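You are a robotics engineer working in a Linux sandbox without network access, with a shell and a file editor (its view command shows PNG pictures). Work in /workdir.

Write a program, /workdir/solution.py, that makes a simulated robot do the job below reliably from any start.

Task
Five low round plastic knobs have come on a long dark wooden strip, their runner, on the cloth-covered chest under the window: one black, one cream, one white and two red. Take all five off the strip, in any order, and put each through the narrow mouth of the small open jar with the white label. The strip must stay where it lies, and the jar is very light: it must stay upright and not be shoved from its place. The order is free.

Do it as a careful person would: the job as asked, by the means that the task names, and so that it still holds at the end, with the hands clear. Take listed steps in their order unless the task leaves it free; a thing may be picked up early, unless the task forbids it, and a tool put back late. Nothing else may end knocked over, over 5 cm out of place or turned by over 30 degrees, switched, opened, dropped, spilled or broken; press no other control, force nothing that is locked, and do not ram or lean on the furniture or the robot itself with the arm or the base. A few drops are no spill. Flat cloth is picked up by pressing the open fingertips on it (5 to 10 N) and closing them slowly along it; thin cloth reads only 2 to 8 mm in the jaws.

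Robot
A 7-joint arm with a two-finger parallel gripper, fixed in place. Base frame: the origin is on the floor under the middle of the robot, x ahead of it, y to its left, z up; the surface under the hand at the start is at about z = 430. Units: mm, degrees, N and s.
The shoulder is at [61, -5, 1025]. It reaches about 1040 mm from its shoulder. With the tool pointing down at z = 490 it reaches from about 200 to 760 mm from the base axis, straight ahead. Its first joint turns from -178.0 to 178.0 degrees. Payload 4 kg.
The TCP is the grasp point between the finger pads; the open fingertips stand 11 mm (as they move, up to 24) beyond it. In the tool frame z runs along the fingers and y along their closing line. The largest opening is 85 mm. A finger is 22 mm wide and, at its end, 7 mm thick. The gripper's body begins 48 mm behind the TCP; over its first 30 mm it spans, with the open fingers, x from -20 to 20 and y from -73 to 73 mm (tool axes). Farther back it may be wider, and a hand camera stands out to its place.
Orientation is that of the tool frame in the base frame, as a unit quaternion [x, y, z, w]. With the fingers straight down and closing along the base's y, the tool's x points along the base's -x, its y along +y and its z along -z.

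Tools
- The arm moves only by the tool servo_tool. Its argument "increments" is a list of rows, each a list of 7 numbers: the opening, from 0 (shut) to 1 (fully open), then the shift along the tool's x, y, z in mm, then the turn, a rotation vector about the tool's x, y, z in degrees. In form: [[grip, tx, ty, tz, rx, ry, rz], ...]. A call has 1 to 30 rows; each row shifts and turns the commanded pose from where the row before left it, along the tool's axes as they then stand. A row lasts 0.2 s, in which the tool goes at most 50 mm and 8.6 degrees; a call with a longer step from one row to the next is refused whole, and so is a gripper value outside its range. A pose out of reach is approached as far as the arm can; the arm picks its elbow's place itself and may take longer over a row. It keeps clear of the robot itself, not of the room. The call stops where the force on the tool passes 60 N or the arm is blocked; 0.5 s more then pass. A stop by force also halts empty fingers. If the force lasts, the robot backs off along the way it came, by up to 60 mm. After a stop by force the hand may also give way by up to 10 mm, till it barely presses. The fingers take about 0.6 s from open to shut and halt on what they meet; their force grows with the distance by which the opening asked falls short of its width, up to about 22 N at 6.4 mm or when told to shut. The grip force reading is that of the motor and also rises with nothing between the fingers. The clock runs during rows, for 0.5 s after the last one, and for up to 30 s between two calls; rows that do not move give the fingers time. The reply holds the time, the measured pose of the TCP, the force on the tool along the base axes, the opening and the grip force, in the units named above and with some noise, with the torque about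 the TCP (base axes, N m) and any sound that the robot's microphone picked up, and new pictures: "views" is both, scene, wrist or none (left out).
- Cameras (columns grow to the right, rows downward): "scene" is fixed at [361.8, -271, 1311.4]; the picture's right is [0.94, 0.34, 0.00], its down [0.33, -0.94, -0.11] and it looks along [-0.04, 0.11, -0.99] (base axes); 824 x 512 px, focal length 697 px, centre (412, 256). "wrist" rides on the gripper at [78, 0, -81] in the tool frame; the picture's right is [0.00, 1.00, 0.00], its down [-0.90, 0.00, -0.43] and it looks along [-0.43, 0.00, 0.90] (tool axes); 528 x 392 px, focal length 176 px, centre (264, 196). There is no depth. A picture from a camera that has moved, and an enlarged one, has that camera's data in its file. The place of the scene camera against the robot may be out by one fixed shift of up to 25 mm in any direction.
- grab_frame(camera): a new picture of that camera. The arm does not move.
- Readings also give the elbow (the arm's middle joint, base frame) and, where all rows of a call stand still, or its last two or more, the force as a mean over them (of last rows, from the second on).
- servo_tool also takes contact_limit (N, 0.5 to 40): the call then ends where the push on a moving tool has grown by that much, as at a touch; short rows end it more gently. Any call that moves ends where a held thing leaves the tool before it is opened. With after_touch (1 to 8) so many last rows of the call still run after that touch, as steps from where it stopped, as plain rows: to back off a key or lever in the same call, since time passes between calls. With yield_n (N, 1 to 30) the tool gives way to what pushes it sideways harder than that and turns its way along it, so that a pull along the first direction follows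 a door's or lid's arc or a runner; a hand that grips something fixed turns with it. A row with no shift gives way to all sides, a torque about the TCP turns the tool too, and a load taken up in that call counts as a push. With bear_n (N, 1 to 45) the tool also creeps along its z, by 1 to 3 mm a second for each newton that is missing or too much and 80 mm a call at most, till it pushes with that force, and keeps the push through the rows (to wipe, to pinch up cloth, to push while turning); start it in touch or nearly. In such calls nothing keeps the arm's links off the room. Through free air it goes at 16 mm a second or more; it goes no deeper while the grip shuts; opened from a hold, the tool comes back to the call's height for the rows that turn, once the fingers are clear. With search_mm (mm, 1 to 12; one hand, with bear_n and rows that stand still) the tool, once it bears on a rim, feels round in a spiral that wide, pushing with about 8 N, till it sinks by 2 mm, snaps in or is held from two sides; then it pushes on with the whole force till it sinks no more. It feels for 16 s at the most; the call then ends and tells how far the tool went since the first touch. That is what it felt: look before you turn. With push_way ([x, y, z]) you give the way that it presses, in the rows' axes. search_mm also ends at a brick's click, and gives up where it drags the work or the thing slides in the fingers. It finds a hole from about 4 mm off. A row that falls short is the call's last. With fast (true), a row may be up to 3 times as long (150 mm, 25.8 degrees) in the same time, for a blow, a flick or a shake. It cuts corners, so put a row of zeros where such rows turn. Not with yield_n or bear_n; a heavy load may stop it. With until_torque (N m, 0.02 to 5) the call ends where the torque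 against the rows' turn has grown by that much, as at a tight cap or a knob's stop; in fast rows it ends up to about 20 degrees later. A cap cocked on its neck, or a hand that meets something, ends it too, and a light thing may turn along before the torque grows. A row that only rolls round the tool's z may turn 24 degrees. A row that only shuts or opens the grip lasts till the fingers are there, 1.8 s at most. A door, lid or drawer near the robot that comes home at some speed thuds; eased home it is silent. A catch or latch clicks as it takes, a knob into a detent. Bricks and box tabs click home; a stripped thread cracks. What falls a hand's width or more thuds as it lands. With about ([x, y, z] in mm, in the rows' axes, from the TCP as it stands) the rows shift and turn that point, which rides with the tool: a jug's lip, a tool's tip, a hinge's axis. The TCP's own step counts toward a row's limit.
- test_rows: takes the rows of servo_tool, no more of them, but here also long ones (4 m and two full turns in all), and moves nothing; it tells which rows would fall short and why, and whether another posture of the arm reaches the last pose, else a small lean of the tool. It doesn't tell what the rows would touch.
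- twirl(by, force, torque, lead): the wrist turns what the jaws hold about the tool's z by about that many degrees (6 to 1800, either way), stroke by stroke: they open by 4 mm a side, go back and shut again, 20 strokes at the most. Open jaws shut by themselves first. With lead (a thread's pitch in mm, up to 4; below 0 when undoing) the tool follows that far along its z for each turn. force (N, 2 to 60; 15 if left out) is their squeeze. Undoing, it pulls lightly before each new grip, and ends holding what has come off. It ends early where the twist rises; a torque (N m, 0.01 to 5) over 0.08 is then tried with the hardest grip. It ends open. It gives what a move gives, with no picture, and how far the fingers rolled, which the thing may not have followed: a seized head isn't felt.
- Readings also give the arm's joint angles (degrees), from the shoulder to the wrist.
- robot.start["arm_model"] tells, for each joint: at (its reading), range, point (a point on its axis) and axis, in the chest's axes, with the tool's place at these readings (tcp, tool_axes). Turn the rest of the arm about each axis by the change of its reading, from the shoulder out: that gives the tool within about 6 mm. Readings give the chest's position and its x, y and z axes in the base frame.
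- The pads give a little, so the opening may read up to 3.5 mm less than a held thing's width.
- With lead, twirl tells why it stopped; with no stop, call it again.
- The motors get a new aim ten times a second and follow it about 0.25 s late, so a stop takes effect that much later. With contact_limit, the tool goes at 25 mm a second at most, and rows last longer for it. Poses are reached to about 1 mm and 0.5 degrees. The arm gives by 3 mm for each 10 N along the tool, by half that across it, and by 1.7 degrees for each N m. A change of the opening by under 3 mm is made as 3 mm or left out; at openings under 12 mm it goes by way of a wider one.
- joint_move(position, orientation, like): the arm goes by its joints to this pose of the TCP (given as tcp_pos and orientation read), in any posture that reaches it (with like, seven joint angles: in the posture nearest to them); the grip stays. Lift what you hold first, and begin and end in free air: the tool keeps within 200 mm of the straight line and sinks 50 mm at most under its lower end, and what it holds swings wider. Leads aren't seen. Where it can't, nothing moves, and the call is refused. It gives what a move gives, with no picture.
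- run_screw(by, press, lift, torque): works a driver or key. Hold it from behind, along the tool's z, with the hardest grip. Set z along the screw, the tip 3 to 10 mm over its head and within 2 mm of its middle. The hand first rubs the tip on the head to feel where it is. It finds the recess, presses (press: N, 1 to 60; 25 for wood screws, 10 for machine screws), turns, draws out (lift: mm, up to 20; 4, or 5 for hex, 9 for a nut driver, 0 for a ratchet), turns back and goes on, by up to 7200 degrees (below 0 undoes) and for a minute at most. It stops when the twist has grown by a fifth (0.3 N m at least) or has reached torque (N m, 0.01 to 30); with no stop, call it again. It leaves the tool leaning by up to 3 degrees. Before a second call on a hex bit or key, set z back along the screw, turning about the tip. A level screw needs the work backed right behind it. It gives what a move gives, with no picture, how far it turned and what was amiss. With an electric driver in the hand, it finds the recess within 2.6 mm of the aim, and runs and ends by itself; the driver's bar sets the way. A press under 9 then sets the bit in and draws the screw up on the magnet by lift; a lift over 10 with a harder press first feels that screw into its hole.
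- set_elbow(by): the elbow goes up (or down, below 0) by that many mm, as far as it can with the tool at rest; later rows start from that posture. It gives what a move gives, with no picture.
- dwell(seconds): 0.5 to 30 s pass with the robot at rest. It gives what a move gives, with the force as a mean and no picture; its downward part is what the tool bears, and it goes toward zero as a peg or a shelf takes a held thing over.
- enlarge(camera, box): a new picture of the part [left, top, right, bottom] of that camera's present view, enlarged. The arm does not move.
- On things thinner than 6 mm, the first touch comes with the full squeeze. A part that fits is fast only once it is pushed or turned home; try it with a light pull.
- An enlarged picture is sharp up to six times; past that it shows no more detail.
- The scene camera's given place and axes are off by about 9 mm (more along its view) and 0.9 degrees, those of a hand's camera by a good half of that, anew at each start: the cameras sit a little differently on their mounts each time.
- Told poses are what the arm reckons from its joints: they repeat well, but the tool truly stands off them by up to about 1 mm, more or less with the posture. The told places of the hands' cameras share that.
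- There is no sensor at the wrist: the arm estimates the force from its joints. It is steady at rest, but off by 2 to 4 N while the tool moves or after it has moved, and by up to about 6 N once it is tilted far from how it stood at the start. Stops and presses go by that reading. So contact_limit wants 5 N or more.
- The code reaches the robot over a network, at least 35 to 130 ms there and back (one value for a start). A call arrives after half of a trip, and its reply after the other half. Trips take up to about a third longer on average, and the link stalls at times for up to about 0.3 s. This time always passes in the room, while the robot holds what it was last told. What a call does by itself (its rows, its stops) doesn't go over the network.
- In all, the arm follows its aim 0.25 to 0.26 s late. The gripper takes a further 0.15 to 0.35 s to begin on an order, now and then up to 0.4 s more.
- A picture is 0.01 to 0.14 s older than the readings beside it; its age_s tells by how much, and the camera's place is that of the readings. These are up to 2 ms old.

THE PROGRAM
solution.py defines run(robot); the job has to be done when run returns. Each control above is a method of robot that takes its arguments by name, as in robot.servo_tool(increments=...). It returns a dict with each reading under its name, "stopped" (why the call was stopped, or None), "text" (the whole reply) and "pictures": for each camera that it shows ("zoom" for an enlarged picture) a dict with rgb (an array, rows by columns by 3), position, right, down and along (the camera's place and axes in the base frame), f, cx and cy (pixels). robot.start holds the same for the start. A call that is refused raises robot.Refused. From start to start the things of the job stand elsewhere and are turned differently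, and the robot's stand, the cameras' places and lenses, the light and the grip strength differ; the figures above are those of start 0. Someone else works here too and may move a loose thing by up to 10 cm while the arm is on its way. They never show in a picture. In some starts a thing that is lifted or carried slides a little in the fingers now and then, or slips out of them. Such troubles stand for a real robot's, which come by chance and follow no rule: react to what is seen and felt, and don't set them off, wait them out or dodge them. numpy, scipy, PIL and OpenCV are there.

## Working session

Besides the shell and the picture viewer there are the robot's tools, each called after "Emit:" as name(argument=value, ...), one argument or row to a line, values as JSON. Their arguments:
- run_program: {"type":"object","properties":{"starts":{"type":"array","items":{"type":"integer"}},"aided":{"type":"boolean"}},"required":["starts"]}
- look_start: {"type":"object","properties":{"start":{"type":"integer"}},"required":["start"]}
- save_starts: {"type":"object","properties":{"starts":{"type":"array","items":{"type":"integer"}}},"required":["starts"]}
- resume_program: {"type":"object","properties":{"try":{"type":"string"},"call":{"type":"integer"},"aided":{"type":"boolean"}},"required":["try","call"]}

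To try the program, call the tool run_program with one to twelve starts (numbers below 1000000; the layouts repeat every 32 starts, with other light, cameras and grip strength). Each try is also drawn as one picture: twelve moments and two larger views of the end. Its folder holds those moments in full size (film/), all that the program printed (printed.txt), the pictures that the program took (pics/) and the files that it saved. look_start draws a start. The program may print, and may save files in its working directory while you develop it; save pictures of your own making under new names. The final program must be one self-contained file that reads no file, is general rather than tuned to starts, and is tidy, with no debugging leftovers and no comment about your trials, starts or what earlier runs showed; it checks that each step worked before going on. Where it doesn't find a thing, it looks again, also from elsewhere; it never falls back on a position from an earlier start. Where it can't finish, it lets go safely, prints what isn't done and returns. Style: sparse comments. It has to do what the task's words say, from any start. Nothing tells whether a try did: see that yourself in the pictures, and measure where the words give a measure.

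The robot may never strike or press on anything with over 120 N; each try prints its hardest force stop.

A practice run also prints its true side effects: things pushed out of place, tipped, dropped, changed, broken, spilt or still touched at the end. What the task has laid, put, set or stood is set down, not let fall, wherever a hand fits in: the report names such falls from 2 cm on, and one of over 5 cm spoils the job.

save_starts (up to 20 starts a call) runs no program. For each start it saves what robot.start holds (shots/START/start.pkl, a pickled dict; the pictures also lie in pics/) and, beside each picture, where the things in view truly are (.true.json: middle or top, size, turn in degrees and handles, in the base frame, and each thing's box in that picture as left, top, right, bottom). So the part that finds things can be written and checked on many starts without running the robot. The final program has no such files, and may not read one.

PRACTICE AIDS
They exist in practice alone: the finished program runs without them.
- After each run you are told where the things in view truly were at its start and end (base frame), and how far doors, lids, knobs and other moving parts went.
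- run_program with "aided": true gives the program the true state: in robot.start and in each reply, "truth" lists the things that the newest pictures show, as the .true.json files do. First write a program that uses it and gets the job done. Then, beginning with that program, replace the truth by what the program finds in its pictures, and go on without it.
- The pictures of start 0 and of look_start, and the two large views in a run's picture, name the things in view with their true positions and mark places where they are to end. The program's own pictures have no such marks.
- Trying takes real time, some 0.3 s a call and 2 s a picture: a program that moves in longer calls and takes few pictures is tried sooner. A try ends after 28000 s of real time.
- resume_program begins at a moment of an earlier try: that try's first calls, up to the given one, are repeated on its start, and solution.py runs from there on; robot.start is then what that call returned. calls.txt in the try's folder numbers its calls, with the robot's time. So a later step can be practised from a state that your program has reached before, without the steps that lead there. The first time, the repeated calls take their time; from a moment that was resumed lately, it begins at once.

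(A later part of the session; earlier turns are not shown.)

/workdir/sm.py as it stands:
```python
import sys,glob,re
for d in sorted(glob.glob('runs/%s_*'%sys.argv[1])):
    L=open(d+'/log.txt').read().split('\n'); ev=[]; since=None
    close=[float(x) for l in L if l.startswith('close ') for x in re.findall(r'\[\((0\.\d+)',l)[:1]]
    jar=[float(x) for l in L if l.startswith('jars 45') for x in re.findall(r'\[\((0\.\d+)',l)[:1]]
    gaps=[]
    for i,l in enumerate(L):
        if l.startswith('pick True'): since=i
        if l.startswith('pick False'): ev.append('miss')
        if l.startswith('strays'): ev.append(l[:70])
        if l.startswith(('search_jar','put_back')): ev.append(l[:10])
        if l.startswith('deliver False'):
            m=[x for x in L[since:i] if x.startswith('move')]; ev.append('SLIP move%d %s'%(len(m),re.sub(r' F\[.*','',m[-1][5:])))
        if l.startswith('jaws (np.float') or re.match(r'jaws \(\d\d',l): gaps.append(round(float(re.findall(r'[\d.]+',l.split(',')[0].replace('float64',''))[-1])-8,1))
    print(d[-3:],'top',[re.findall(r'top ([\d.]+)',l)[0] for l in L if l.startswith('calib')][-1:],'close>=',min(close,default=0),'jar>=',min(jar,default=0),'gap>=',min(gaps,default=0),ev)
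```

Emit:
run_program(
  starts=[110,111,112,113,114,115,116,117,118,119,120,121],
)

```text
start 110: the program ran to its end; ended at 172 s after 100 calls; force stops 0; side effects: none; picture: runs/015_start110/film.png
truly, at the start (base frame, mm): spare knob middle [538.0, -91.0, 449.0], turned -45.0 degrees; small jar middle [517.0, -273.0, 473.0], turned -134.0 degrees; spare knob middle [504.0, -125.0, 449.0], turned -45.0 degrees; spare knob middle [470.0, -159.0, 449.0], turned -45.0 degrees; spare knob middle [436.0, -193.0, 449.0], turned -45.0 degrees; spare knob middle [402.0, -227.0, 449.0], turned -45.0 degrees; manuscript book middle [750.0, -168.0, 743.0], turned -116.0 degrees; music stand middle [799.0, -192.0, 692.0], turned -116.0 degrees; hygrometer middle [795.0, 73.0, 496.0], turned -127.0 degrees; green amp power switch middle [784.0, 310.0, 543.0], turned to 12.0 degrees (shut -12.0, open 12.0); green amp master knob middle [794.0, 353.0, 542.0], turned to 90.0 degrees (shut 0.0, open 300.0); mouse mat middle [711.0, -139.0, 440.0], turned -118.0 degrees
truly, at the end (base frame, mm): spare knob middle [517.0, -284.0, 459.0], turned 75.0 degrees; small jar middle [516.0, -272.0, 473.0], turned -134.0 degrees; spare knob middle [527.0, -280.0, 443.0], turned 36.0 degrees; spare knob middle [526.0, -260.0, 447.0], turned 40.0 degrees; dry fingerboard middle [470.0, -159.0, 436.0], turned -135.0 degrees; manuscript book middle [750.0, -168.0, 743.0], turned -116.0 degrees; music stand middle [799.0, -192.0, 692.0], turned -116.0 degrees; mouse mat middle [711.0, -139.0, 440.0], turned -118.0 degrees; coiled string middle [618.0, -341.0, 433.0], turned -135.0 degrees; effects board up footswitch middle [424.0, -464.0, 510.0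], slid to -0.0 (shut 0.0, open 3.0); small jar lid middle [601.0, -418.0, 439.0], turned -134.0 degrees; computer mouse middle [762.0, -165.0, 452.0], turned -100.0 degrees; effects cable middle [529.0, -544.0, 567.0]; tape measure middle [714.0, -422.0, 447.0], turned -115.0 degrees; effects board rhythm footswitch middle [339.0, -507.0, 510.0], slid to -0.0 (shut 0.0, open 3.0); hygrometer middle [795.0, 73.0, 496.0], turned -127.0 degrees
truly, parts that move: green amp power switch turns from -12 (shut) to 12 (open) degrees: 12 at the start, 12 to 12 on the way, 12 at the end; green amp master knob turns from 0 (shut) to 300 (open) degrees: 90 at the start, 90 to 90 on the way, 90 at the end; effects board down footswitch slides from 0 (shut) to 3 (open) mm: -0 at the start, -0 to -0 on the way, -0 at the end; effects board drive knob turns from 0 (shut) to 300 (open) degrees: 150 at the start, 150 to 150 on the way, 150 at the end; effects board up footswitch slides from 0 (shut) to 3 (open) mm: -0 at the start, -0 to -0 on the way, -0 at the end; effects board rhythm footswitch slides from 0 (shut) to 3 (open) mm: -0 at the start, -0 to -0 on the way, -0 at the end
All five knobs are in the jar.

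start 111: the program ran to its end; ended at 167 s after 100 calls; force stops 0; side effects: none; picture: runs/015_start111/film.png
truly, at the start (base frame, mm): spare knob middle [467.0, -162.0, 449.0], turned -45.0 degrees; small jar middle [446.0, -343.0, 473.0], turned -134.0 degrees; spare knob middle [433.0, -196.0, 449.0], turned -45.0 degrees; spare knob middle [400.0, -230.0, 449.0], turned -45.0 degrees; spare knob middle [366.0, -264.0, 449.0], turned -45.0 degrees; spare knob middle [332.0, -298.0, 449.0], turned -45.0 degrees; laptop space bar middle [249.0, -539.0, 743.0], slid to -0.0 (shut 0.0, open 2.0); laptop middle [229.0, -584.0, 743.0], turned -153.0 degrees; effects board down footswitch middle [438.0, -492.0, 510.0], slid to -0.0 (shut 0.0, open 3.0); dry fingerboard middle [400.0, -230.0, 436.0], turned -135.0 degrees; manuscript book middle [680.0, -239.0, 743.0], turned -116.0 degrees; effects board up footswitch middle [353.0, -535.0, 510.0], slid to -0.0 (shut 0.0, open 3.0); effects board rhythm footswitch middle [268.0, -578.0, 510.0], slid to -0.0 (shut 0.0, open 3.0); music stand middle [728.0, -263.0, 692.0], turned -116.0 degrees; effects cable middle [458.0, -615.0, 567.0]; effects board tone knob middle [474.0, -590.0, 520.0], turned to 150.0 degrees (shut 0.0, open 300.0)
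truly, at the end (base frame, mm): spare knob middle [443.0, -340.0, 456.0], turned -116.0 degrees; small jar middle [446.0, -344.0, 473.0], turned -134.0 degrees; spare knob middle [460.0, -349.0, 450.0], turned -55.0 degrees; spare knob middle [433.0, -342.0, 443.0], turned 85.0 degrees; spare knob middle [447.0, -357.0, 443.0], turned -148.0 degrees; dry fingerboard middle [400.0, -230.0, 436.0], turned -135.0 degrees; effects board down footswitch middle [438.0, -492.0, 510.0], slid to -0.0 (shut 0.0, open 3.0); manuscript book middle [680.0, -239.0, 743.0], turned -116.0 degrees; music stand middle [728.0, -263.0, 692.0], turned -116.0 degrees; mouse mat middle [640.0, -209.0, 440.0], turned -118.0 degrees; coiled string middle [548.0, -411.0, 433.0], turned -135.0 degrees; effects board up footswitch middle [353.0, -535.0, 510.0], slid to -0.0 (shut 0.0, open 3.0); small jar lid middle [531.0, -488.0, 439.0], turned -134.0 degrees; computer mouse middle [691.0, -235.0, 452.0], turned -100.0 degrees; laptop space bar middle [249.0, -539.0, 743.0], slid to -0.0 (shut 0.0, open 2.0); effects board drive knob middle [503.0, -580.0, 521.0], turned to 150.0 degrees (shut 0.0, open 300.0)
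truly, parts that move: laptop space bar slides from 0 (shut) to 2 (open) mm: -0 at the start, -0 to -0 on the way, -0 at the end; effects board down footswitch slides from 0 (shut) to 3 (open) mm: -0 at the start, -0 to -0 on the way, -0 at the end; effects board up footswitch slides from 0 (shut) to 3 (open) mm: -0 at the start, -0 to -0 on the way, -0 at the end; effects board rhythm footswitch slides from 0 (shut) to 3 (open) mm: -0 at the start, -0 to -0 on the way, -0 at the end; effects board tone knob turns from 0 (shut) to 300 (open) degrees: 150 at the start, 150 to 150 on the way, 150 at the end; effects board drive knob turns from 0 (shut) to 300 (open) degrees: 150 at the start, 150 to 150 on the way, 150 at the end; effects board level knob turns from 0 (shut) to 300 (open) degrees: 150 at the start, 150 to 150 on the way, 150 at the end
All five knobs are in the jar.

start 112: the program ran to its end; ended at 166 s after 100 calls; force stops 0; side effects: none; picture: runs/015_start112/film.png
truly, at the start (base frame, mm): spare knob middle [503.0, -197.0, 449.0], turned -45.0 degrees; small jar middle [481.0, -379.0, 473.0], turned -134.0 degrees; spare knob middle [469.0, -231.0, 449.0], turned -45.0 degrees; spare knob middle [435.0, -265.0, 449.0], turned -45.0 degrees; spare knob middle [401.0, -299.0, 449.0], turned -45.0 degrees; spare knob middle [367.0, -333.0, 449.0], turned -45.0 degrees; laptop space bar middle [285.0, -574.0, 743.0], slid to -0.0 (shut 0.0, open 2.0); laptop middle [265.0, -620.0, 743.0], turned -153.0 degrees; manuscript book middle [715.0, -274.0, 743.0], turned -116.0 degrees; effects board down footswitch middle [473.0, -527.0, 510.0], slid to -0.0 (shut 0.0, open 3.0); effects cable middle [494.0, -650.0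, 567.0]; dry fingerboard middle [435.0, -265.0, 436.0], turned -135.0 degrees; music stand middle [763.0, -298.0, 692.0], turned -116.0 degrees; effects board tone knob middle [510.0, -626.0, 520.0], turned to 150.0 degrees (shut 0.0, open 300.0); effects board drive knob middle [538.0, -616.0, 521.0], turned to 150.0 degrees (shut 0.0, open 300.0); effects board level knob middle [485.0, -643.0, 521.0], turned to 150.0 degrees (shut 0.0, open 300.0)
truly, at the end (base frame, mm): spare knob middle [496.0, -373.0, 447.0], turned -104.0 degrees; small jar middle [481.0, -378.0, 473.0], turned -134.0 degrees; spare knob middle [470.0, -377.0, 453.0], turned -120.0 degrees; spare knob middle [493.0, -389.0, 443.0], turned 31.0 degrees; dry fingerboard middle [435.0, -265.0, 436.0], turned -135.0 degrees; manuscript book middle [715.0, -274.0, 743.0], turned -116.0 degrees; music stand middle [763.0, -298.0, 692.0], turned -116.0 degrees; mouse mat middle [676.0, -245.0, 440.0], turned -118.0 degrees; coiled string middle [583.0, -447.0, 433.0], turned -135.0 degrees; effects board up footswitch middle [388.0, -570.0, 510.0], slid to -0.0 (shut 0.0, open 3.0); small jar lid middle [566.0, -524.0, 439.0], turned -134.0 degrees; computer mouse middle [726.0, -271.0, 452.0], turned -100.0 degrees; effects board drive knob middle [538.0, -616.0, 521.0], turned to 150.0 degrees (shut 0.0, open 300.0); effects cable middle [494.0, -650.0, 567.0]; tape measure middle [679.0, -528.0, 447.0], turned -115.0 degrees; effects board rhythm footswitch middle [304.0, -613.0, 510.0], slid to -0.0 (shut 0.0, open 3.0)
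truly, parts that move: laptop space bar slides from 0 (shut) to 2 (open) mm: -0 at the start, -0 to -0 on the way, -0 at the end; effects board down footswitch slides from 0 (shut) to 3 (open) mm: -0 at the start, -0 to -0 on the way, -0 at the end; effects board tone knob turns from 0 (shut) to 300 (open) degrees: 150 at the start, 150 to 150 on the way, 150 at the end; effects board drive knob turns from 0 (shut) to 300 (open) degrees: 150 at the start, 150 to 150 on the way, 150 at the end; effects board level knob turns from 0 (shut) to 300 (open) degrees: 150 at the start, 150 to 150 on the way, 150 at the end; effects board up footswitch slides from 0 (shut) to 3 (open) mm: -0 at the start, -0 to -0 on the way, -0 at the end; effects board rhythm footswitch slides from 0 (shut) to 3 (open) mm: -0 at the start, -0 to -0 on the way, -0 at the end
All five knobs are in the jar.

start 113: the program ran to its end; ended at 174 s after 101 calls; force stops 0; side effects: none; picture: runs/015_start113/film.png
truly, at the start (base frame, mm): spare knob middle [538.0, -162.0, 449.0], turned -45.0 degrees; small jar middle [517.0, -343.0, 473.0], turned -134.0 degrees; spare knob middle [504.0, -196.0, 449.0], turned -45.0 degrees; spare knob middle [470.0, -230.0, 449.0], turned -45.0 degrees; spare knob middle [436.0, -264.0, 449.0], turned -45.0 degrees; spare knob middle [402.0, -298.0, 449.0], turned -45.0 degrees; laptop space bar middle [320.0, -539.0, 743.0], slid to -0.0 (shut 0.0, open 2.0); laptop middle [300.0, -584.0, 743.0], turned -153.0 degrees; laptop stand middle [313.0, -650.0, 602.0], turned -153.0 degrees; effects board middle [351.0, -657.0, 500.0], turned -153.0 degrees; effects board down footswitch middle [508.0, -492.0, 510.0], slid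 to -0.0 (shut 0.0, open 3.0); effects cable middle [529.0, -615.0, 567.0]; padded sleeve middle [343.0, -641.0, 449.0], turned -153.0 degrees; effects board level knob middle [520.0, -607.0, 521.0], turned to 150.0 degrees (shut 0.0, open 300.0); effects board tone knob middle [545.0, -590.0, 520.0], turned to 150.0 degrees (shut 0.0, open 300.0); effects board drive knob middle [574.0, -580.0, 521.0], turned to 150.0 degrees (shut 0.0, open 300.0)
truly, at the end (base frame, mm): spare knob middle [502.0, -347.0, 455.0], turned -145.0 degrees; small jar middle [517.0, -343.0, 473.0], turned -134.0 degrees; spare knob middle [526.0, -351.0, 456.0], turned -50.0 degrees; dry fingerboard middle [470.0, -230.0, 436.0], turned -135.0 degrees; effects board down footswitch middle [508.0, -492.0, 510.0], slid to -0.0 (shut 0.0, open 3.0); manuscript book middle [750.0, -239.0, 743.0], turned -116.0 degrees; music stand middle [799.0, -263.0, 692.0], turned -116.0 degrees; mouse mat middle [711.0, -209.0, 440.0], turned -118.0 degrees; coiled string middle [619.0, -411.0, 433.0], turned -135.0 degrees; effects board up footswitch middle [424.0, -535.0, 510.0], slid to -0.0 (shut 0.0, open 3.0); small jar lid middle [601.0, -488.0, 439.0], turned -134.0 degrees; computer mouse middle [762.0, -235.0, 452.0], turned -100.0 degrees; effects board drive knob middle [574.0, -580.0, 521.0], turned to 150.0 degrees (shut 0.0, open 300.0); effects board tone knob middle [545.0, -590.0, 520.0], turned to 150.0 degrees (shut 0.0, open 300.0); effects cable middle [529.0, -615.0, 567.0]; effects board level knob middle [520.0, -607.0, 521.0], turned to 150.0 degrees (shut 0.0, open 300.0)
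truly, parts that move: laptop space bar slides from 0 (shut) to 2 (open) mm: -0 at the start, -0 to -0 on the way, -0 at the end; effects board down footswitch slides from 0 (shut) to 3 (open) mm: -0 at the start, -0 to -0 on the way, -0 at the end; effects board level knob turns from 0 (shut) to 300 (open) degrees: 150 at the start, 150 to 150 on the way, 150 at the end; effects board tone knob turns from 0 (shut) to 300 (open) degrees: 150 at the start, 150 to 150 on the way, 150 at the end; effects board drive knob turns from 0 (shut) to 300 (open) degrees: 150 at the start, 150 to 150 on the way, 150 at the end; effects board up footswitch slides from 0 (shut) to 3 (open) mm: -0 at the start, -0 to -0 on the way, -0 at the end
All five knobs are in the jar.

start 114: the program ran to its end; ended at 171 s after 100 calls; force stops 0; side effects: none; picture: runs/015_start114/film.png
truly, at the start (base frame, mm): spare knob middle [538.0, -91.0, 449.0], turned -45.0 degrees; small jar middle [517.0, -272.0, 473.0], turned -134.0 degrees; spare knob middle [504.0, -125.0, 449.0], turned -45.0 degrees; spare knob middle [470.0, -159.0, 449.0], turned -45.0 degrees; spare knob middle [436.0, -193.0, 449.0], turned -45.0 degrees; spare knob middle [402.0, -227.0, 449.0], turned -45.0 degrees; manuscript book middle [750.0, -168.0, 743.0], turned -116.0 degrees; dry fingerboard middle [470.0, -159.0, 436.0], turned -135.0 degrees; music stand middle [799.0, -192.0, 692.0], turned -116.0 degrees; hygrometer middle [795.0, 73.0, 496.0], turned -127.0 degrees
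truly, at the end (base frame, mm): spare knob middle [518.0, -273.0, 480.0], turned -45.0 degrees; small jar middle [517.0, -272.0, 473.0], turned -134.0 degrees; dry fingerboard middle [470.0, -159.0, 436.0], turned -135.0 degrees; effects board down footswitch middle [508.0, -421.0, 510.0], slid to -0.0 (shut 0.0, open 3.0); manuscript book middle [750.0, -168.0, 743.0], turned -116.0 degrees; music stand middle [799.0, -192.0, 692.0], turned -116.0 degrees; mouse mat middle [711.0, -139.0, 440.0], turned -118.0 degrees; coiled string middle [619.0, -341.0, 433.0], turned -135.0 degrees; effects board up footswitch middle [424.0, -464.0, 510.0], slid to -0.0 (shut 0.0, open 3.0); small jar lid middle [601.0, -417.0, 439.0], turned -134.0 degrees; computer mouse middle [762.0, -165.0, 452.0], turned -100.0 degrees; laptop space bar middle [320.0, -468.0, 743.0], slid to -0.0 (shut 0.0, open 2.0); effects board drive knob middle [574.0, -510.0, 521.0], turned to 150.0 degrees (shut 0.0, open 300.0); effects board tone knob middle [545.0, -520.0, 520.0], turned to 150.0 degrees (shut 0.0, open 300.0); laptop record key middle [370.0, -504.0, 761.0], slid to -0.0 (shut 0.0, open 2.0); effects cable middle [529.0, -544.0, 567.0]
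truly, parts that move: laptop space bar slides from 0 (shut) to 2 (open) mm: -0 at the start, -0 to -0 on the way, -0 at the end; laptop record key slides from 0 (shut) to 2 (open) mm: -0 at the start, -0 to -0 on the way, -0 at the end; effects board down footswitch slides from 0 (shut) to 3 (open) mm: -0 at the start, -0 to -0 on the way, -0 at the end; effects board up footswitch slides from 0 (shut) to 3 (open) mm: -0 at the start, -0 to -0 on the way, -0 at the end; effects board drive knob turns from 0 (shut) to 300 (open) degrees: 150 at the start, 150 to 150 on the way, 150 at the end; effects board tone knob turns from 0 (shut) to 300 (open) degrees: 150 at the start, 150 to 150 on the way, 150 at the end; effects board level knob turns from 0 (shut) to 300 (open) degrees: 150 at the start, 150 to 150 on the way, 150 at the end; effects board rate knob turns from 0 (shut) to 300 (open) degrees: 150 at the start, 150 to 150 on the way, 150 at the end
All five knobs are in the jar.

start 115: the program ran to its end; ended at 170 s after 106 calls; force stops 0; side effects: none; picture: runs/015_start115/film.png
truly, at the start (base frame, mm): spare knob middle [467.0, -162.0, 449.0], turned -45.0 degrees; small jar middle [446.0, -343.0, 473.0], turned -134.0 degrees; spare knob middle [433.0, -196.0, 449.0], turned -45.0 degrees; spare knob middle [400.0, -230.0, 449.0], turned -45.0 degrees; spare knob middle [366.0, -264.0, 449.0], turned -45.0 degrees; spare knob middle [332.0, -298.0, 449.0], turned -45.0 degrees; manuscript book middle [680.0, -239.0, 743.0], turned -116.0 degrees; music stand middle [728.0, -263.0, 692.0], turned -116.0 degrees; laptop space bar middle [249.0, -539.0, 743.0], slid to -0.0 (shut 0.0, open 2.0); laptop record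 key middle [299.0, -575.0, 761.0], slid to -0.0 (shut 0.0, open 2.0); dry fingerboard middle [400.0, -230.0, 436.0], turned -135.0 degrees; effects board down footswitch middle [438.0, -492.0, 510.0], slid to -0.0 (shut 0.0, open 3.0); mouse mat middle [640.0, -209.0, 440.0], turned -118.0 degrees; laptop middle [229.0, -584.0, 743.0], turned -153.0 degrees; coiled string middle [548.0, -411.0, 432.0], turned -135.0 degrees; effects board up footswitch middle [353.0, -535.0, 510.0], slid to -0.0 (shut 0.0, open 3.0)
truly, at the end (base frame, mm): spare knob middle [458.0, -353.0, 458.0], turned -73.0 degrees; small jar middle [446.0, -343.0, 473.0], turned -134.0 degrees; spare knob middle [432.0, -350.0, 454.0], turned -68.0 degrees; dry fingerboard middle [400.0, -230.0, 436.0], turned -135.0 degrees; effects board down footswitch middle [438.0, -492.0, 510.0], slid to -0.0 (shut 0.0, open 3.0); manuscript book middle [680.0, -239.0, 743.0], turned -116.0 degrees; music stand middle [728.0, -263.0, 692.0], turned -116.0 degrees; mouse mat middle [640.0, -209.0, 440.0], turned -118.0 degrees; coiled string middle [548.0, -411.0, 433.0], turned -135.0 degrees; effects board up footswitch middle [353.0, -535.0, 510.0], slid to -0.0 (shut 0.0, open 3.0); small jar lid middle [531.0, -488.0, 439.0], turned -134.0 degrees; computer mouse middle [691.0, -235.0, 452.0], turned -100.0 degrees; laptop space bar middle [249.0, -539.0, 743.0], slid to -0.0 (shut 0.0, open 2.0); effects board drive knob middle [503.0, -580.0, 521.0], turned to 150.0 degrees (shut 0.0, open 300.0); effects board tone knob middle [474.0, -590.0, 520.0], turned to 150.0 degrees (shut 0.0, open 300.0); laptop record key middle [299.0, -575.0, 761.0], slid to -0.0 (shut 0.0, open 2.0)
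truly, parts that move: laptop space bar slides from 0 (shut) to 2 (open) mm: -0 at the start, -0 to -0 on the way, -0 at the end; laptop record key slides from 0 (shut) to 2 (open) mm: -0 at the start, -0 to -0 on the way, -0 at the end; effects board down footswitch slides from 0 (shut) to 3 (open) mm: -0 at the start, -0 to -0 on the way, -0 at the end; effects board up footswitch slides from 0 (shut) to 3 (open) mm: -0 at the start, -0 to -0 on the way, -0 at the end; effects board drive knob turns from 0 (shut) to 300 (open) degrees: 150 at the start, 150 to 150 on the way, 150 at the end; effects board rhythm footswitch slides from 0 (shut) to 3 (open) mm: -0 at the start, -0 to -0 on the way, -0 at the end; effects board tone knob turns from 0 (shut) to 300 (open) degrees: 150 at the start, 150 to 150 on the way, 150 at the end; effects board level knob turns from 0 (shut) to 300 (open) degrees: 150 at the start, 150 to 150 on the way, 150 at the end
All five knobs are in the jar.

start 116: the program ran to its end; ended at 169 s after 106 calls; force stops 0; side effects: none; picture: runs/015_start116/film.png
truly, at the start (base frame, mm): spare knob middle [503.0, -197.0, 449.0], turned -45.0 degrees; small jar middle [481.0, -379.0, 473.0], turned -134.0 degrees; spare knob middle [469.0, -231.0, 449.0], turned -45.0 degrees; spare knob middle [435.0, -265.0, 449.0], turned -45.0 degrees; spare knob middle [401.0, -299.0, 449.0], turned -45.0 degrees; spare knob middle [367.0, -333.0, 449.0], turned -45.0 degrees; manuscript book middle [715.0, -274.0, 743.0], turned -116.0 degrees; dry fingerboard middle [435.0, -265.0, 436.0], turned -135.0 degrees; laptop space bar middle [285.0, -574.0, 743.0], slid to -0.0 (shut 0.0, open 2.0); music stand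 middle [763.0, -298.0, 692.0], turned -116.0 degrees; laptop record key middle [334.0, -610.0, 761.0], slid to -0.0 (shut 0.0, open 2.0); laptop middle [265.0, -620.0, 743.0], turned -153.0 degrees; effects board down footswitch middle [473.0, -527.0, 510.0], slid to -0.0 (shut 0.0, open 3.0); mouse mat middle [676.0, -245.0, 440.0], turned -118.0 degrees; effects board up footswitch middle [388.0, -570.0, 510.0], slid to -0.0 (shut 0.0, open 3.0)
truly, at the end (base frame, mm): spare knob middle [472.0, -391.0, 453.0], turned -31.0 degrees; small jar middle [481.0, -379.0, 473.0], turned -134.0 degrees; spare knob middle [479.0, -364.0, 446.0], turned 162.0 degrees; spare knob middle [495.0, -372.0, 443.0], turned -105.0 degrees; spare knob middle [469.0, -378.0, 441.0], turned -43.0 degrees; spare knob middle [488.0, -393.0, 443.0], turned 170.0 degrees; dry fingerboard middle [435.0, -265.0, 436.0], turned -135.0 degrees; effects board down footswitch middle [473.0, -527.0, 510.0], slid to -0.0 (shut 0.0, open 3.0); manuscript book middle [715.0, -274.0, 743.0], turned -116.0 degrees; music stand middle [763.0, -298.0, 692.0], turned -116.0 degrees; mouse mat middle [676.0, -245.0, 440.0], turned -118.0 degrees; coiled string middle [583.0, -447.0, 433.0], turned -135.0 degrees; effects board up footswitch middle [388.0, -570.0, 510.0], slid to -0.0 (shut 0.0, open 3.0); small jar lid middle [566.0, -524.0, 439.0], turned -134.0 degrees; computer mouse middle [726.0, -271.0, 452.0], turned -100.0 degrees; laptop space bar middle [285.0, -574.0, 743.0], slid to -0.0 (shut 0.0, open 2.0)
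truly, parts that move: laptop space bar slides from 0 (shut) to 2 (open) mm: -0 at the start, -0 to -0 on the way, -0 at the end; laptop record key slides from 0 (shut) to 2 (open) mm: -0 at the start, -0 to -0 on the way, -0 at the end; effects board down footswitch slides from 0 (shut) to 3 (open) mm: -0 at the start, -0 to -0 on the way, -0 at the end; effects board up footswitch slides from 0 (shut) to 3 (open) mm: -0 at the start, -0 to -0 on the way, -0 at the end; effects board drive knob turns from 0 (shut) to 300 (open) degrees: 150 at the start, 150 to 150 on the way, 150 at the end; effects board rhythm footswitch slides from 0 (shut) to 3 (open) mm: -0 at the start, -0 to -0 on the way, -0 at the end; effects board tone knob turns from 0 (shut) to 300 (open) degrees: 150 at the start, 150 to 150 on the way, 150 at the end; effects board level knob turns from 0 (shut) to 300 (open) degrees: 150 at the start, 150 to 150 on the way, 150 at the end
All five knobs are in the jar.

start 117: the program ran to its end; ended at 163 s after 100 calls; force stops 0; side effects: none; picture: runs/015_start117/film.png
truly, at the start (base frame, mm): spare knob middle [538.0, -162.0, 449.0], turned -45.0 degrees; small jar middle [517.0, -343.0, 473.0], turned -134.0 degrees; spare knob middle [504.0, -196.0, 449.0], turned -45.0 degrees; spare knob middle [470.0, -230.0, 449.0], turned -45.0 degrees; spare knob middle [436.0, -264.0, 449.0], turned -45.0 degrees; spare knob middle [402.0, -298.0, 449.0], turned -45.0 degrees; manuscript book middle [750.0, -239.0, 743.0], turned -116.0 degrees; laptop space bar middle [320.0, -539.0, 743.0], slid to -0.0 (shut 0.0, open 2.0); dry fingerboard middle [470.0, -230.0, 436.0], turned -135.0 degrees; music stand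 middle [799.0, -263.0, 692.0], turned -116.0 degrees; laptop middle [300.0, -584.0, 743.0], turned -153.0 degrees; effects board down footswitch middle [508.0, -492.0, 510.0], slid to -0.0 (shut 0.0, open 3.0); effects board up footswitch middle [424.0, -535.0, 510.0], slid to -0.0 (shut 0.0, open 3.0)
truly, at the end (base frame, mm): spare knob middle [530.0, -345.0, 457.0], turned -37.0 degrees; small jar middle [517.0, -343.0, 473.0], turned -135.0 degrees; spare knob middle [515.0, -355.0, 444.0], turned 167.0 degrees; spare knob middle [504.0, -342.0, 441.0], turned -103.0 degrees; spare knob middle [517.0, -329.0, 448.0], turned -102.0 degrees; dry fingerboard middle [470.0, -230.0, 436.0], turned -135.0 degrees; effects board down footswitch middle [508.0, -492.0, 510.0], slid to -0.0 (shut 0.0, open 3.0); manuscript book middle [750.0, -239.0, 743.0], turned -116.0 degrees; music stand middle [799.0, -263.0, 692.0], turned -116.0 degrees; mouse mat middle [711.0, -209.0, 440.0], turned -118.0 degrees; coiled string middle [618.0, -411.0, 433.0], turned -135.0 degrees; effects board up footswitch middle [424.0, -535.0, 510.0], slid to -0.0 (shut 0.0, open 3.0); small jar lid middle [601.0, -488.0, 439.0], turned -134.0 degrees; computer mouse middle [762.0, -235.0, 452.0], turned -100.0 degrees; laptop space bar middle [320.0, -539.0, 743.0], slid to -0.0 (shut 0.0, open 2.0); effects board drive knob middle [574.0, -580.0, 521.0], turned to 150.0 degrees (shut 0.0, open 300.0)
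truly, parts that move: laptop space bar slides from 0 (shut) to 2 (open) mm: -0 at the start, -0 to -0 on the way, -0 at the end; effects board down footswitch slides from 0 (shut) to 3 (open) mm: -0 at the start, -0 to -0 on the way, -0 at the end; effects board up footswitch slides from 0 (shut) to 3 (open) mm: -0 at the start, -0 to -0 on the way, -0 at the end; effects board drive knob turns from 0 (shut) to 300 (open) degrees: 150 at the start, 150 to 150 on the way, 150 at the end; effects board rhythm footswitch slides from 0 (shut) to 3 (open) mm: -0 at the start, -0 to -0 on the way, -0 at the end; effects board tone knob turns from 0 (shut) to 300 (open) degrees: 150 at the start, 150 to 150 on the way, 150 at the end; effects board level knob turns from 0 (shut) to 300 (open) degrees: 150 at the start, 150 to 150 on the way, 150 at the end
All five knobs are in the jar.

start 118: the program ran to its end; ended at 179 s after 100 calls; force stops 0; side effects: none; picture: runs/015_start118/film.png
truly, at the start (base frame, mm): spare knob middle [538.0, -91.0, 449.0], turned -45.0 degrees; small jar middle [517.0, -272.0, 473.0], turned -134.0 degrees; spare knob middle [504.0, -125.0, 449.0], turned -45.0 degrees; spare knob middle [470.0, -159.0, 449.0], turned -45.0 degrees; spare knob middle [436.0, -193.0, 449.0], turned -45.0 degrees; spare knob middle [402.0, -227.0, 449.0], turned -45.0 degrees; manuscript book middle [750.0, -168.0, 743.0], turned -116.0 degrees; music stand middle [799.0, -192.0, 692.0], turned -116.0 degrees; hygrometer middle [795.0, 73.0, 496.0], turned -127.0 degrees; green amp power switch middle [784.0, 310.0, 543.0], turned to 12.0 degrees (shut -12.0, open 12.0)
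truly, at the end (base frame, mm): spare knob middle [516.0, -257.0, 464.0], turned -27.0 degrees; small jar middle [517.0, -272.0, 473.0], turned -134.0 degrees; spare knob middle [518.0, -271.0, 454.0], turned 129.0 degrees; spare knob middle [517.0, -285.0, 441.0], turned -48.0 degrees; dry fingerboard middle [470.0, -159.0, 436.0], turned -135.0 degrees; manuscript book middle [750.0, -168.0, 743.0], turned -116.0 degrees; music stand middle [799.0, -192.0, 692.0], turned -116.0 degrees; mouse mat middle [711.0, -139.0, 440.0], turned -118.0 degrees; coiled string middle [619.0, -341.0, 433.0], turned -135.0 degrees; effects board up footswitch middle [424.0, -464.0, 510.0], slid to -0.0 (shut 0.0, open 3.0); small jar lid middle [601.0, -417.0, 439.0], turned -134.0 degrees; computer mouse middle [762.0, -165.0, 452.0], turned -100.0 degrees; effects board drive knob middle [574.0, -510.0, 521.0], turned to 150.0 degrees (shut 0.0, open 300.0); effects cable middle [529.0, -544.0, 567.0]; tape measure middle [714.0, -422.0, 447.0], turned -115.0 degrees; effects board rhythm footswitch middle [339.0, -507.0, 510.0], slid to -0.0 (shut 0.0, open 3.0)
truly, parts that move: green amp power switch turns from -12 (shut) to 12 (open) degrees: 12 at the start, 12 to 12 on the way, 12 at the end; effects board down footswitch slides from 0 (shut) to 3 (open) mm: -0 at the start, -0 to -0 on the way, -0 at the end; effects board up footswitch slides from 0 (shut) to 3 (open) mm: -0 at the start, -0 to -0 on the way, -0 at the end; effects board drive knob turns from 0 (shut) to 300 (open) degrees: 150 at the start, 150 to 150 on the way, 150 at the end; effects board tone knob turns from 0 (shut) to 300 (open) degrees: 150 at the start, 150 to 150 on the way, 150 at the end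; effects board rhythm footswitch slides from 0 (shut) to 3 (open) mm: -0 at the start, -0 to -0 on the way, -0 at the end
All five knobs are in the jar.

start 119: the program ran to its end; ended at 181 s after 100 calls; force stops 0; side effects: none; picture: runs/015_start119/film.png
truly, at the start (base frame, mm): spare knob middle [538.0, -162.0, 449.0], turned -45.0 degrees; small jar middle [517.0, -343.0, 473.0], turned -134.0 degrees; spare knob middle [504.0, -196.0, 449.0], turned -45.0 degrees; spare knob middle [470.0, -230.0, 449.0], turned -45.0 degrees; spare knob middle [436.0, -264.0, 449.0], turned -45.0 degrees; spare knob middle [402.0, -298.0, 449.0], turned -45.0 degrees; manuscript book middle [750.0, -239.0, 743.0], turned -116.0 degrees; music stand middle [799.0, -263.0, 692.0], turned -116.0 degrees; hygrometer middle [795.0, 2.0, 496.0], turned -127.0 degrees; dry fingerboard middle [470.0, -230.0, 436.0], turned -135.0 degrees
truly, at the end (base frame, mm): spare knob middle [516.0, -345.0, 461.0], turned -58.0 degrees; small jar middle [517.0, -343.0, 473.0], turned -134.0 degrees; spare knob middle [528.0, -334.0, 443.0], turned 22.0 degrees; spare knob middle [526.0, -353.0, 443.0], turned 66.0 degrees; dry fingerboard middle [470.0, -230.0, 436.0], turned -135.0 degrees; effects board down footswitch middle [508.0, -492.0, 510.0], slid to -0.0 (shut 0.0, open 3.0); manuscript book middle [750.0, -239.0, 743.0], turned -116.0 degrees; music stand middle [799.0, -263.0, 692.0], turned -116.0 degrees; mouse mat middle [711.0, -209.0, 440.0], turned -118.0 degrees; coiled string middle [618.0, -411.0, 433.0], turned -135.0 degrees; effects board up footswitch middle [424.0, -535.0, 510.0], slid to -0.0 (shut 0.0, open 3.0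); small jar lid middle [601.0, -488.0, 439.0], turned -134.0 degrees; computer mouse middle [762.0, -235.0, 452.0], turned -100.0 degrees; effects board drive knob middle [574.0, -580.0, 521.0], turned to 150.0 degrees (shut 0.0, open 300.0); effects board tone knob middle [545.0, -590.0, 520.0], turned to 150.0 degrees (shut 0.0, open 300.0); effects cable middle [529.0, -615.0, 567.0]
truly, parts that move: effects board down footswitch slides from 0 (shut) to 3 (open) mm: -0 at the start, -0 to -0 on the way, -0 at the end; effects board up footswitch slides from 0 (shut) to 3 (open) mm: -0 at the start, -0 to -0 on the way, -0 at the end; effects board drive knob turns from 0 (shut) to 300 (open) degrees: 150 at the start, 150 to 150 on the way, 150 at the end; effects board tone knob turns from 0 (shut) to 300 (open) degrees: 150 at the start, 150 to 150 on the way, 150 at the end
All five knobs are in the jar.

start 120: the program ran to its end; ended at 177 s after 101 calls; force stops 0; side effects: none; picture: runs/015_start120/film.png
truly, at the start (base frame, mm): spare knob middle [538.0, -91.0, 449.0], turned -45.0 degrees; small jar middle [517.0, -272.0, 473.0], turned -134.0 degrees; spare knob middle [504.0, -125.0, 449.0], turned -45.0 degrees; spare knob middle [470.0, -159.0, 449.0], turned -45.0 degrees; spare knob middle [436.0, -193.0, 449.0], turned -45.0 degrees; spare knob middle [402.0, -227.0, 449.0], turned -45.0 degrees; manuscript book middle [750.0, -168.0, 743.0], turned -116.0 degrees; music stand middle [799.0, -192.0, 692.0], turned -116.0 degrees; hygrometer middle [795.0, 73.0, 496.0], turned -127.0 degrees; dry fingerboard middle [470.0, -159.0, 436.0], turned -135.0 degrees; mouse mat middle [711.0, -139.0, 440.0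], turned -118.0 degrees; green amp power switch middle [784.0, 310.0, 543.0], turned to 12.0 degrees (shut -12.0, open 12.0); computer mouse middle [762.0, -165.0, 452.0], turned -100.0 degrees
truly, at the end (base frame, mm): spare knob middle [520.0, -288.0, 454.0], turned 21.0 degrees; small jar middle [517.0, -272.0, 473.0], turned -134.0 degrees; spare knob middle [504.0, -266.0, 443.0], turned -80.0 degrees; spare knob middle [508.0, -282.0, 441.0], turned -52.0 degrees; spare knob middle [524.0, -262.0, 456.0], turned -41.0 degrees; dry fingerboard middle [470.0, -159.0, 436.0], turned -135.0 degrees; effects board down footswitch middle [508.0, -421.0, 510.0], slid to -0.0 (shut 0.0, open 3.0); manuscript book middle [750.0, -168.0, 743.0], turned -116.0 degrees; music stand middle [799.0, -192.0, 692.0], turned -116.0 degrees; mouse mat middle [711.0, -139.0, 440.0], turned -118.0 degrees; coiled string middle [619.0, -341.0, 433.0], turned -135.0 degrees; effects board up footswitch middle [424.0, -464.0, 510.0], slid to -0.0 (shut 0.0, open 3.0); small jar lid middle [601.0, -417.0, 439.0], turned -134.0 degrees; computer mouse middle [762.0, -165.0, 452.0], turned -100.0 degrees; laptop space bar middle [320.0, -468.0, 743.0], slid to -0.0 (shut 0.0, open 2.0); laptop record key middle [370.0, -504.0, 761.0], slid to -0.0 (shut 0.0, open 2.0)
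truly, parts that move: green amp power switch turns from -12 (shut) to 12 (open) degrees: 12 at the start, 12 to 12 on the way, 12 at the end; laptop space bar slides from 0 (shut) to 2 (open) mm: -0 at the start, -0 to -0 on the way, -0 at the end; laptop record key slides from 0 (shut) to 2 (open) mm: -0 at the start, -0 to -0 on the way, -0 at the end; effects board down footswitch slides from 0 (shut) to 3 (open) mm: -0 at the start, -0 to -0 on the way, -0 at the end; effects board up footswitch slides from 0 (shut) to 3 (open) mm: -0 at the start, -0 to -0 on the way, -0 at the end
All five knobs are in the jar.

start 121: the program ran to its end; ended at 178 s after 100 calls; force stops 0; side effects: none; picture: runs/015_start121/film.png
truly, at the start (base frame, mm): spare knob middle [538.0, -162.0, 449.0], turned -45.0 degrees; small jar middle [517.0, -343.0, 473.0], turned -134.0 degrees; spare knob middle [504.0, -196.0, 449.0], turned -45.0 degrees; spare knob middle [470.0, -230.0, 449.0], turned -45.0 degrees; spare knob middle [436.0, -264.0, 449.0], turned -45.0 degrees; spare knob middle [402.0, -298.0, 449.0], turned -45.0 degrees; laptop space bar middle [320.0, -539.0, 743.0], slid to -0.0 (shut 0.0, open 2.0); laptop middle [300.0, -584.0, 743.0], turned -153.0 degrees; laptop enter key middle [213.0, -643.0, 758.0], slid to -0.0 (shut 0.0, open 2.0); laptop record key middle [370.0, -575.0, 761.0], slid to -0.0 (shut 0.0, open 2.0); interface cable middle [117.0, -740.0, 652.0]; laptop lid middle [382.0, -747.0, 916.0], turned to 134.1 degrees (shut 0.0, open 136.0); laptop stand middle [313.0, -650.0, 602.0], turned -153.0 degrees; effects board up footswitch middle [424.0, -535.0, 510.0], slid to -0.0 (shut 0.0, open 3.0);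 effects board middle [351.0, -657.0, 500.0], turned -153.0 degrees; padded sleeve middle [343.0, -641.0, 449.0], turned -153.0 degrees
truly, at the end (base frame, mm): spare knob middle [503.0, -348.0, 467.0], turned -39.0 degrees; small jar middle [517.0, -343.0, 473.0], turned -134.0 degrees; spare knob middle [514.0, -340.0, 460.0], turned -38.0 degrees; spare knob middle [530.0, -351.0, 443.0], turned 158.0 degrees; spare knob middle [512.0, -352.0, 443.0], turned -11.0 degrees; spare knob middle [522.0, -328.0, 443.0], turned 51.0 degrees; dry fingerboard middle [470.0, -230.0, 436.0], turned -135.0 degrees; effects board down footswitch middle [508.0, -492.0, 510.0], slid to -0.0 (shut 0.0, open 3.0); manuscript book middle [750.0, -239.0, 743.0], turned -116.0 degrees; music stand middle [799.0, -263.0, 692.0], turned -116.0 degrees; mouse mat middle [711.0, -209.0, 440.0], turned -118.0 degrees; coiled string middle [619.0, -411.0, 433.0], turned -135.0 degrees; effects board up footswitch middle [424.0, -535.0, 510.0], slid to -0.0 (shut 0.0, open 3.0); small jar lid middle [601.0, -488.0, 439.0], turned -134.0 degrees; computer mouse middle [762.0, -235.0, 452.0], turned -100.0 degrees; laptop space bar middle [320.0, -539.0, 743.0], slid to -0.0 (shut 0.0, open 2.0)
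truly, parts that move: laptop space bar slides from 0 (shut) to 2 (open) mm: -0 at the start, -0 to -0 on the way, -0 at the end; laptop enter key slides from 0 (shut) to 2 (open) mm: -0 at the start, -0 to -0 on the way, -0 at the end; laptop record key slides from 0 (shut) to 2 (open) mm: -0 at the start, -0 to -0 on the way, -0 at the end; laptop lid turns from 0 (shut) to 136 (open) degrees: 134.1 at the start, 134.1 to 134.1 on the way, 134.1 at the end; effects board up footswitch slides from 0 (shut) to 3 (open) mm: -0 at the start, -0 to -0 on the way, -0 at the end; effects board down footswitch slides from 0 (shut) to 3 (open) mm: -0 at the start, -0 to -0 on the way, -0 at the end; effects board drive knob turns from 0 (shut) to 300 (open) degrees: 150 at the start, 150 to 150 on the way, 150 at the end; effects board tone knob turns from 0 (shut) to 300 (open) degrees: 150 at the start, 150 to 150 on the way, 150 at the end
All five knobs are in the jar.
```

```bash
cd /workdir; python sm.py 015
```

```text
110 top ['442.0'] close>= 0.7 jar>= 0.7 gap>= 15.5 []
111 top ['442.0'] close>= 0.74 jar>= 0.85 gap>= 15.6 []
112 top ['441.3'] close>= 0.73 jar>= 0.77 gap>= 15.6 []
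113 top ['441.7'] close>= 0.71 jar>= 0.8 gap>= 15.1 []
114 top ['442.0'] close>= 0.69 jar>= 0.76 gap>= 15.7 []
115 top ['442.1'] close>= 0.69 jar>= 0.69 gap>= 15.5 ['miss']
116 top ['441.8'] close>= 0.7 jar>= 0.66 gap>= 15.0 ['miss']
117 top ['442.1'] close>= 0.72 jar>= 0.66 gap>= 15.2 []
118 top ['442.2'] close>= 0.7 jar>= 0.76 gap>= 15.1 []
119 top ['441.8'] close>= 0.71 jar>= 0.75 gap>= 15.5 []
120 top ['441.3'] close>= 0.72 jar>= 0.76 gap>= 15.7 []
121 top ['441.8'] close>= 0.7 jar>= 0.89 gap>= 15.6 []
```

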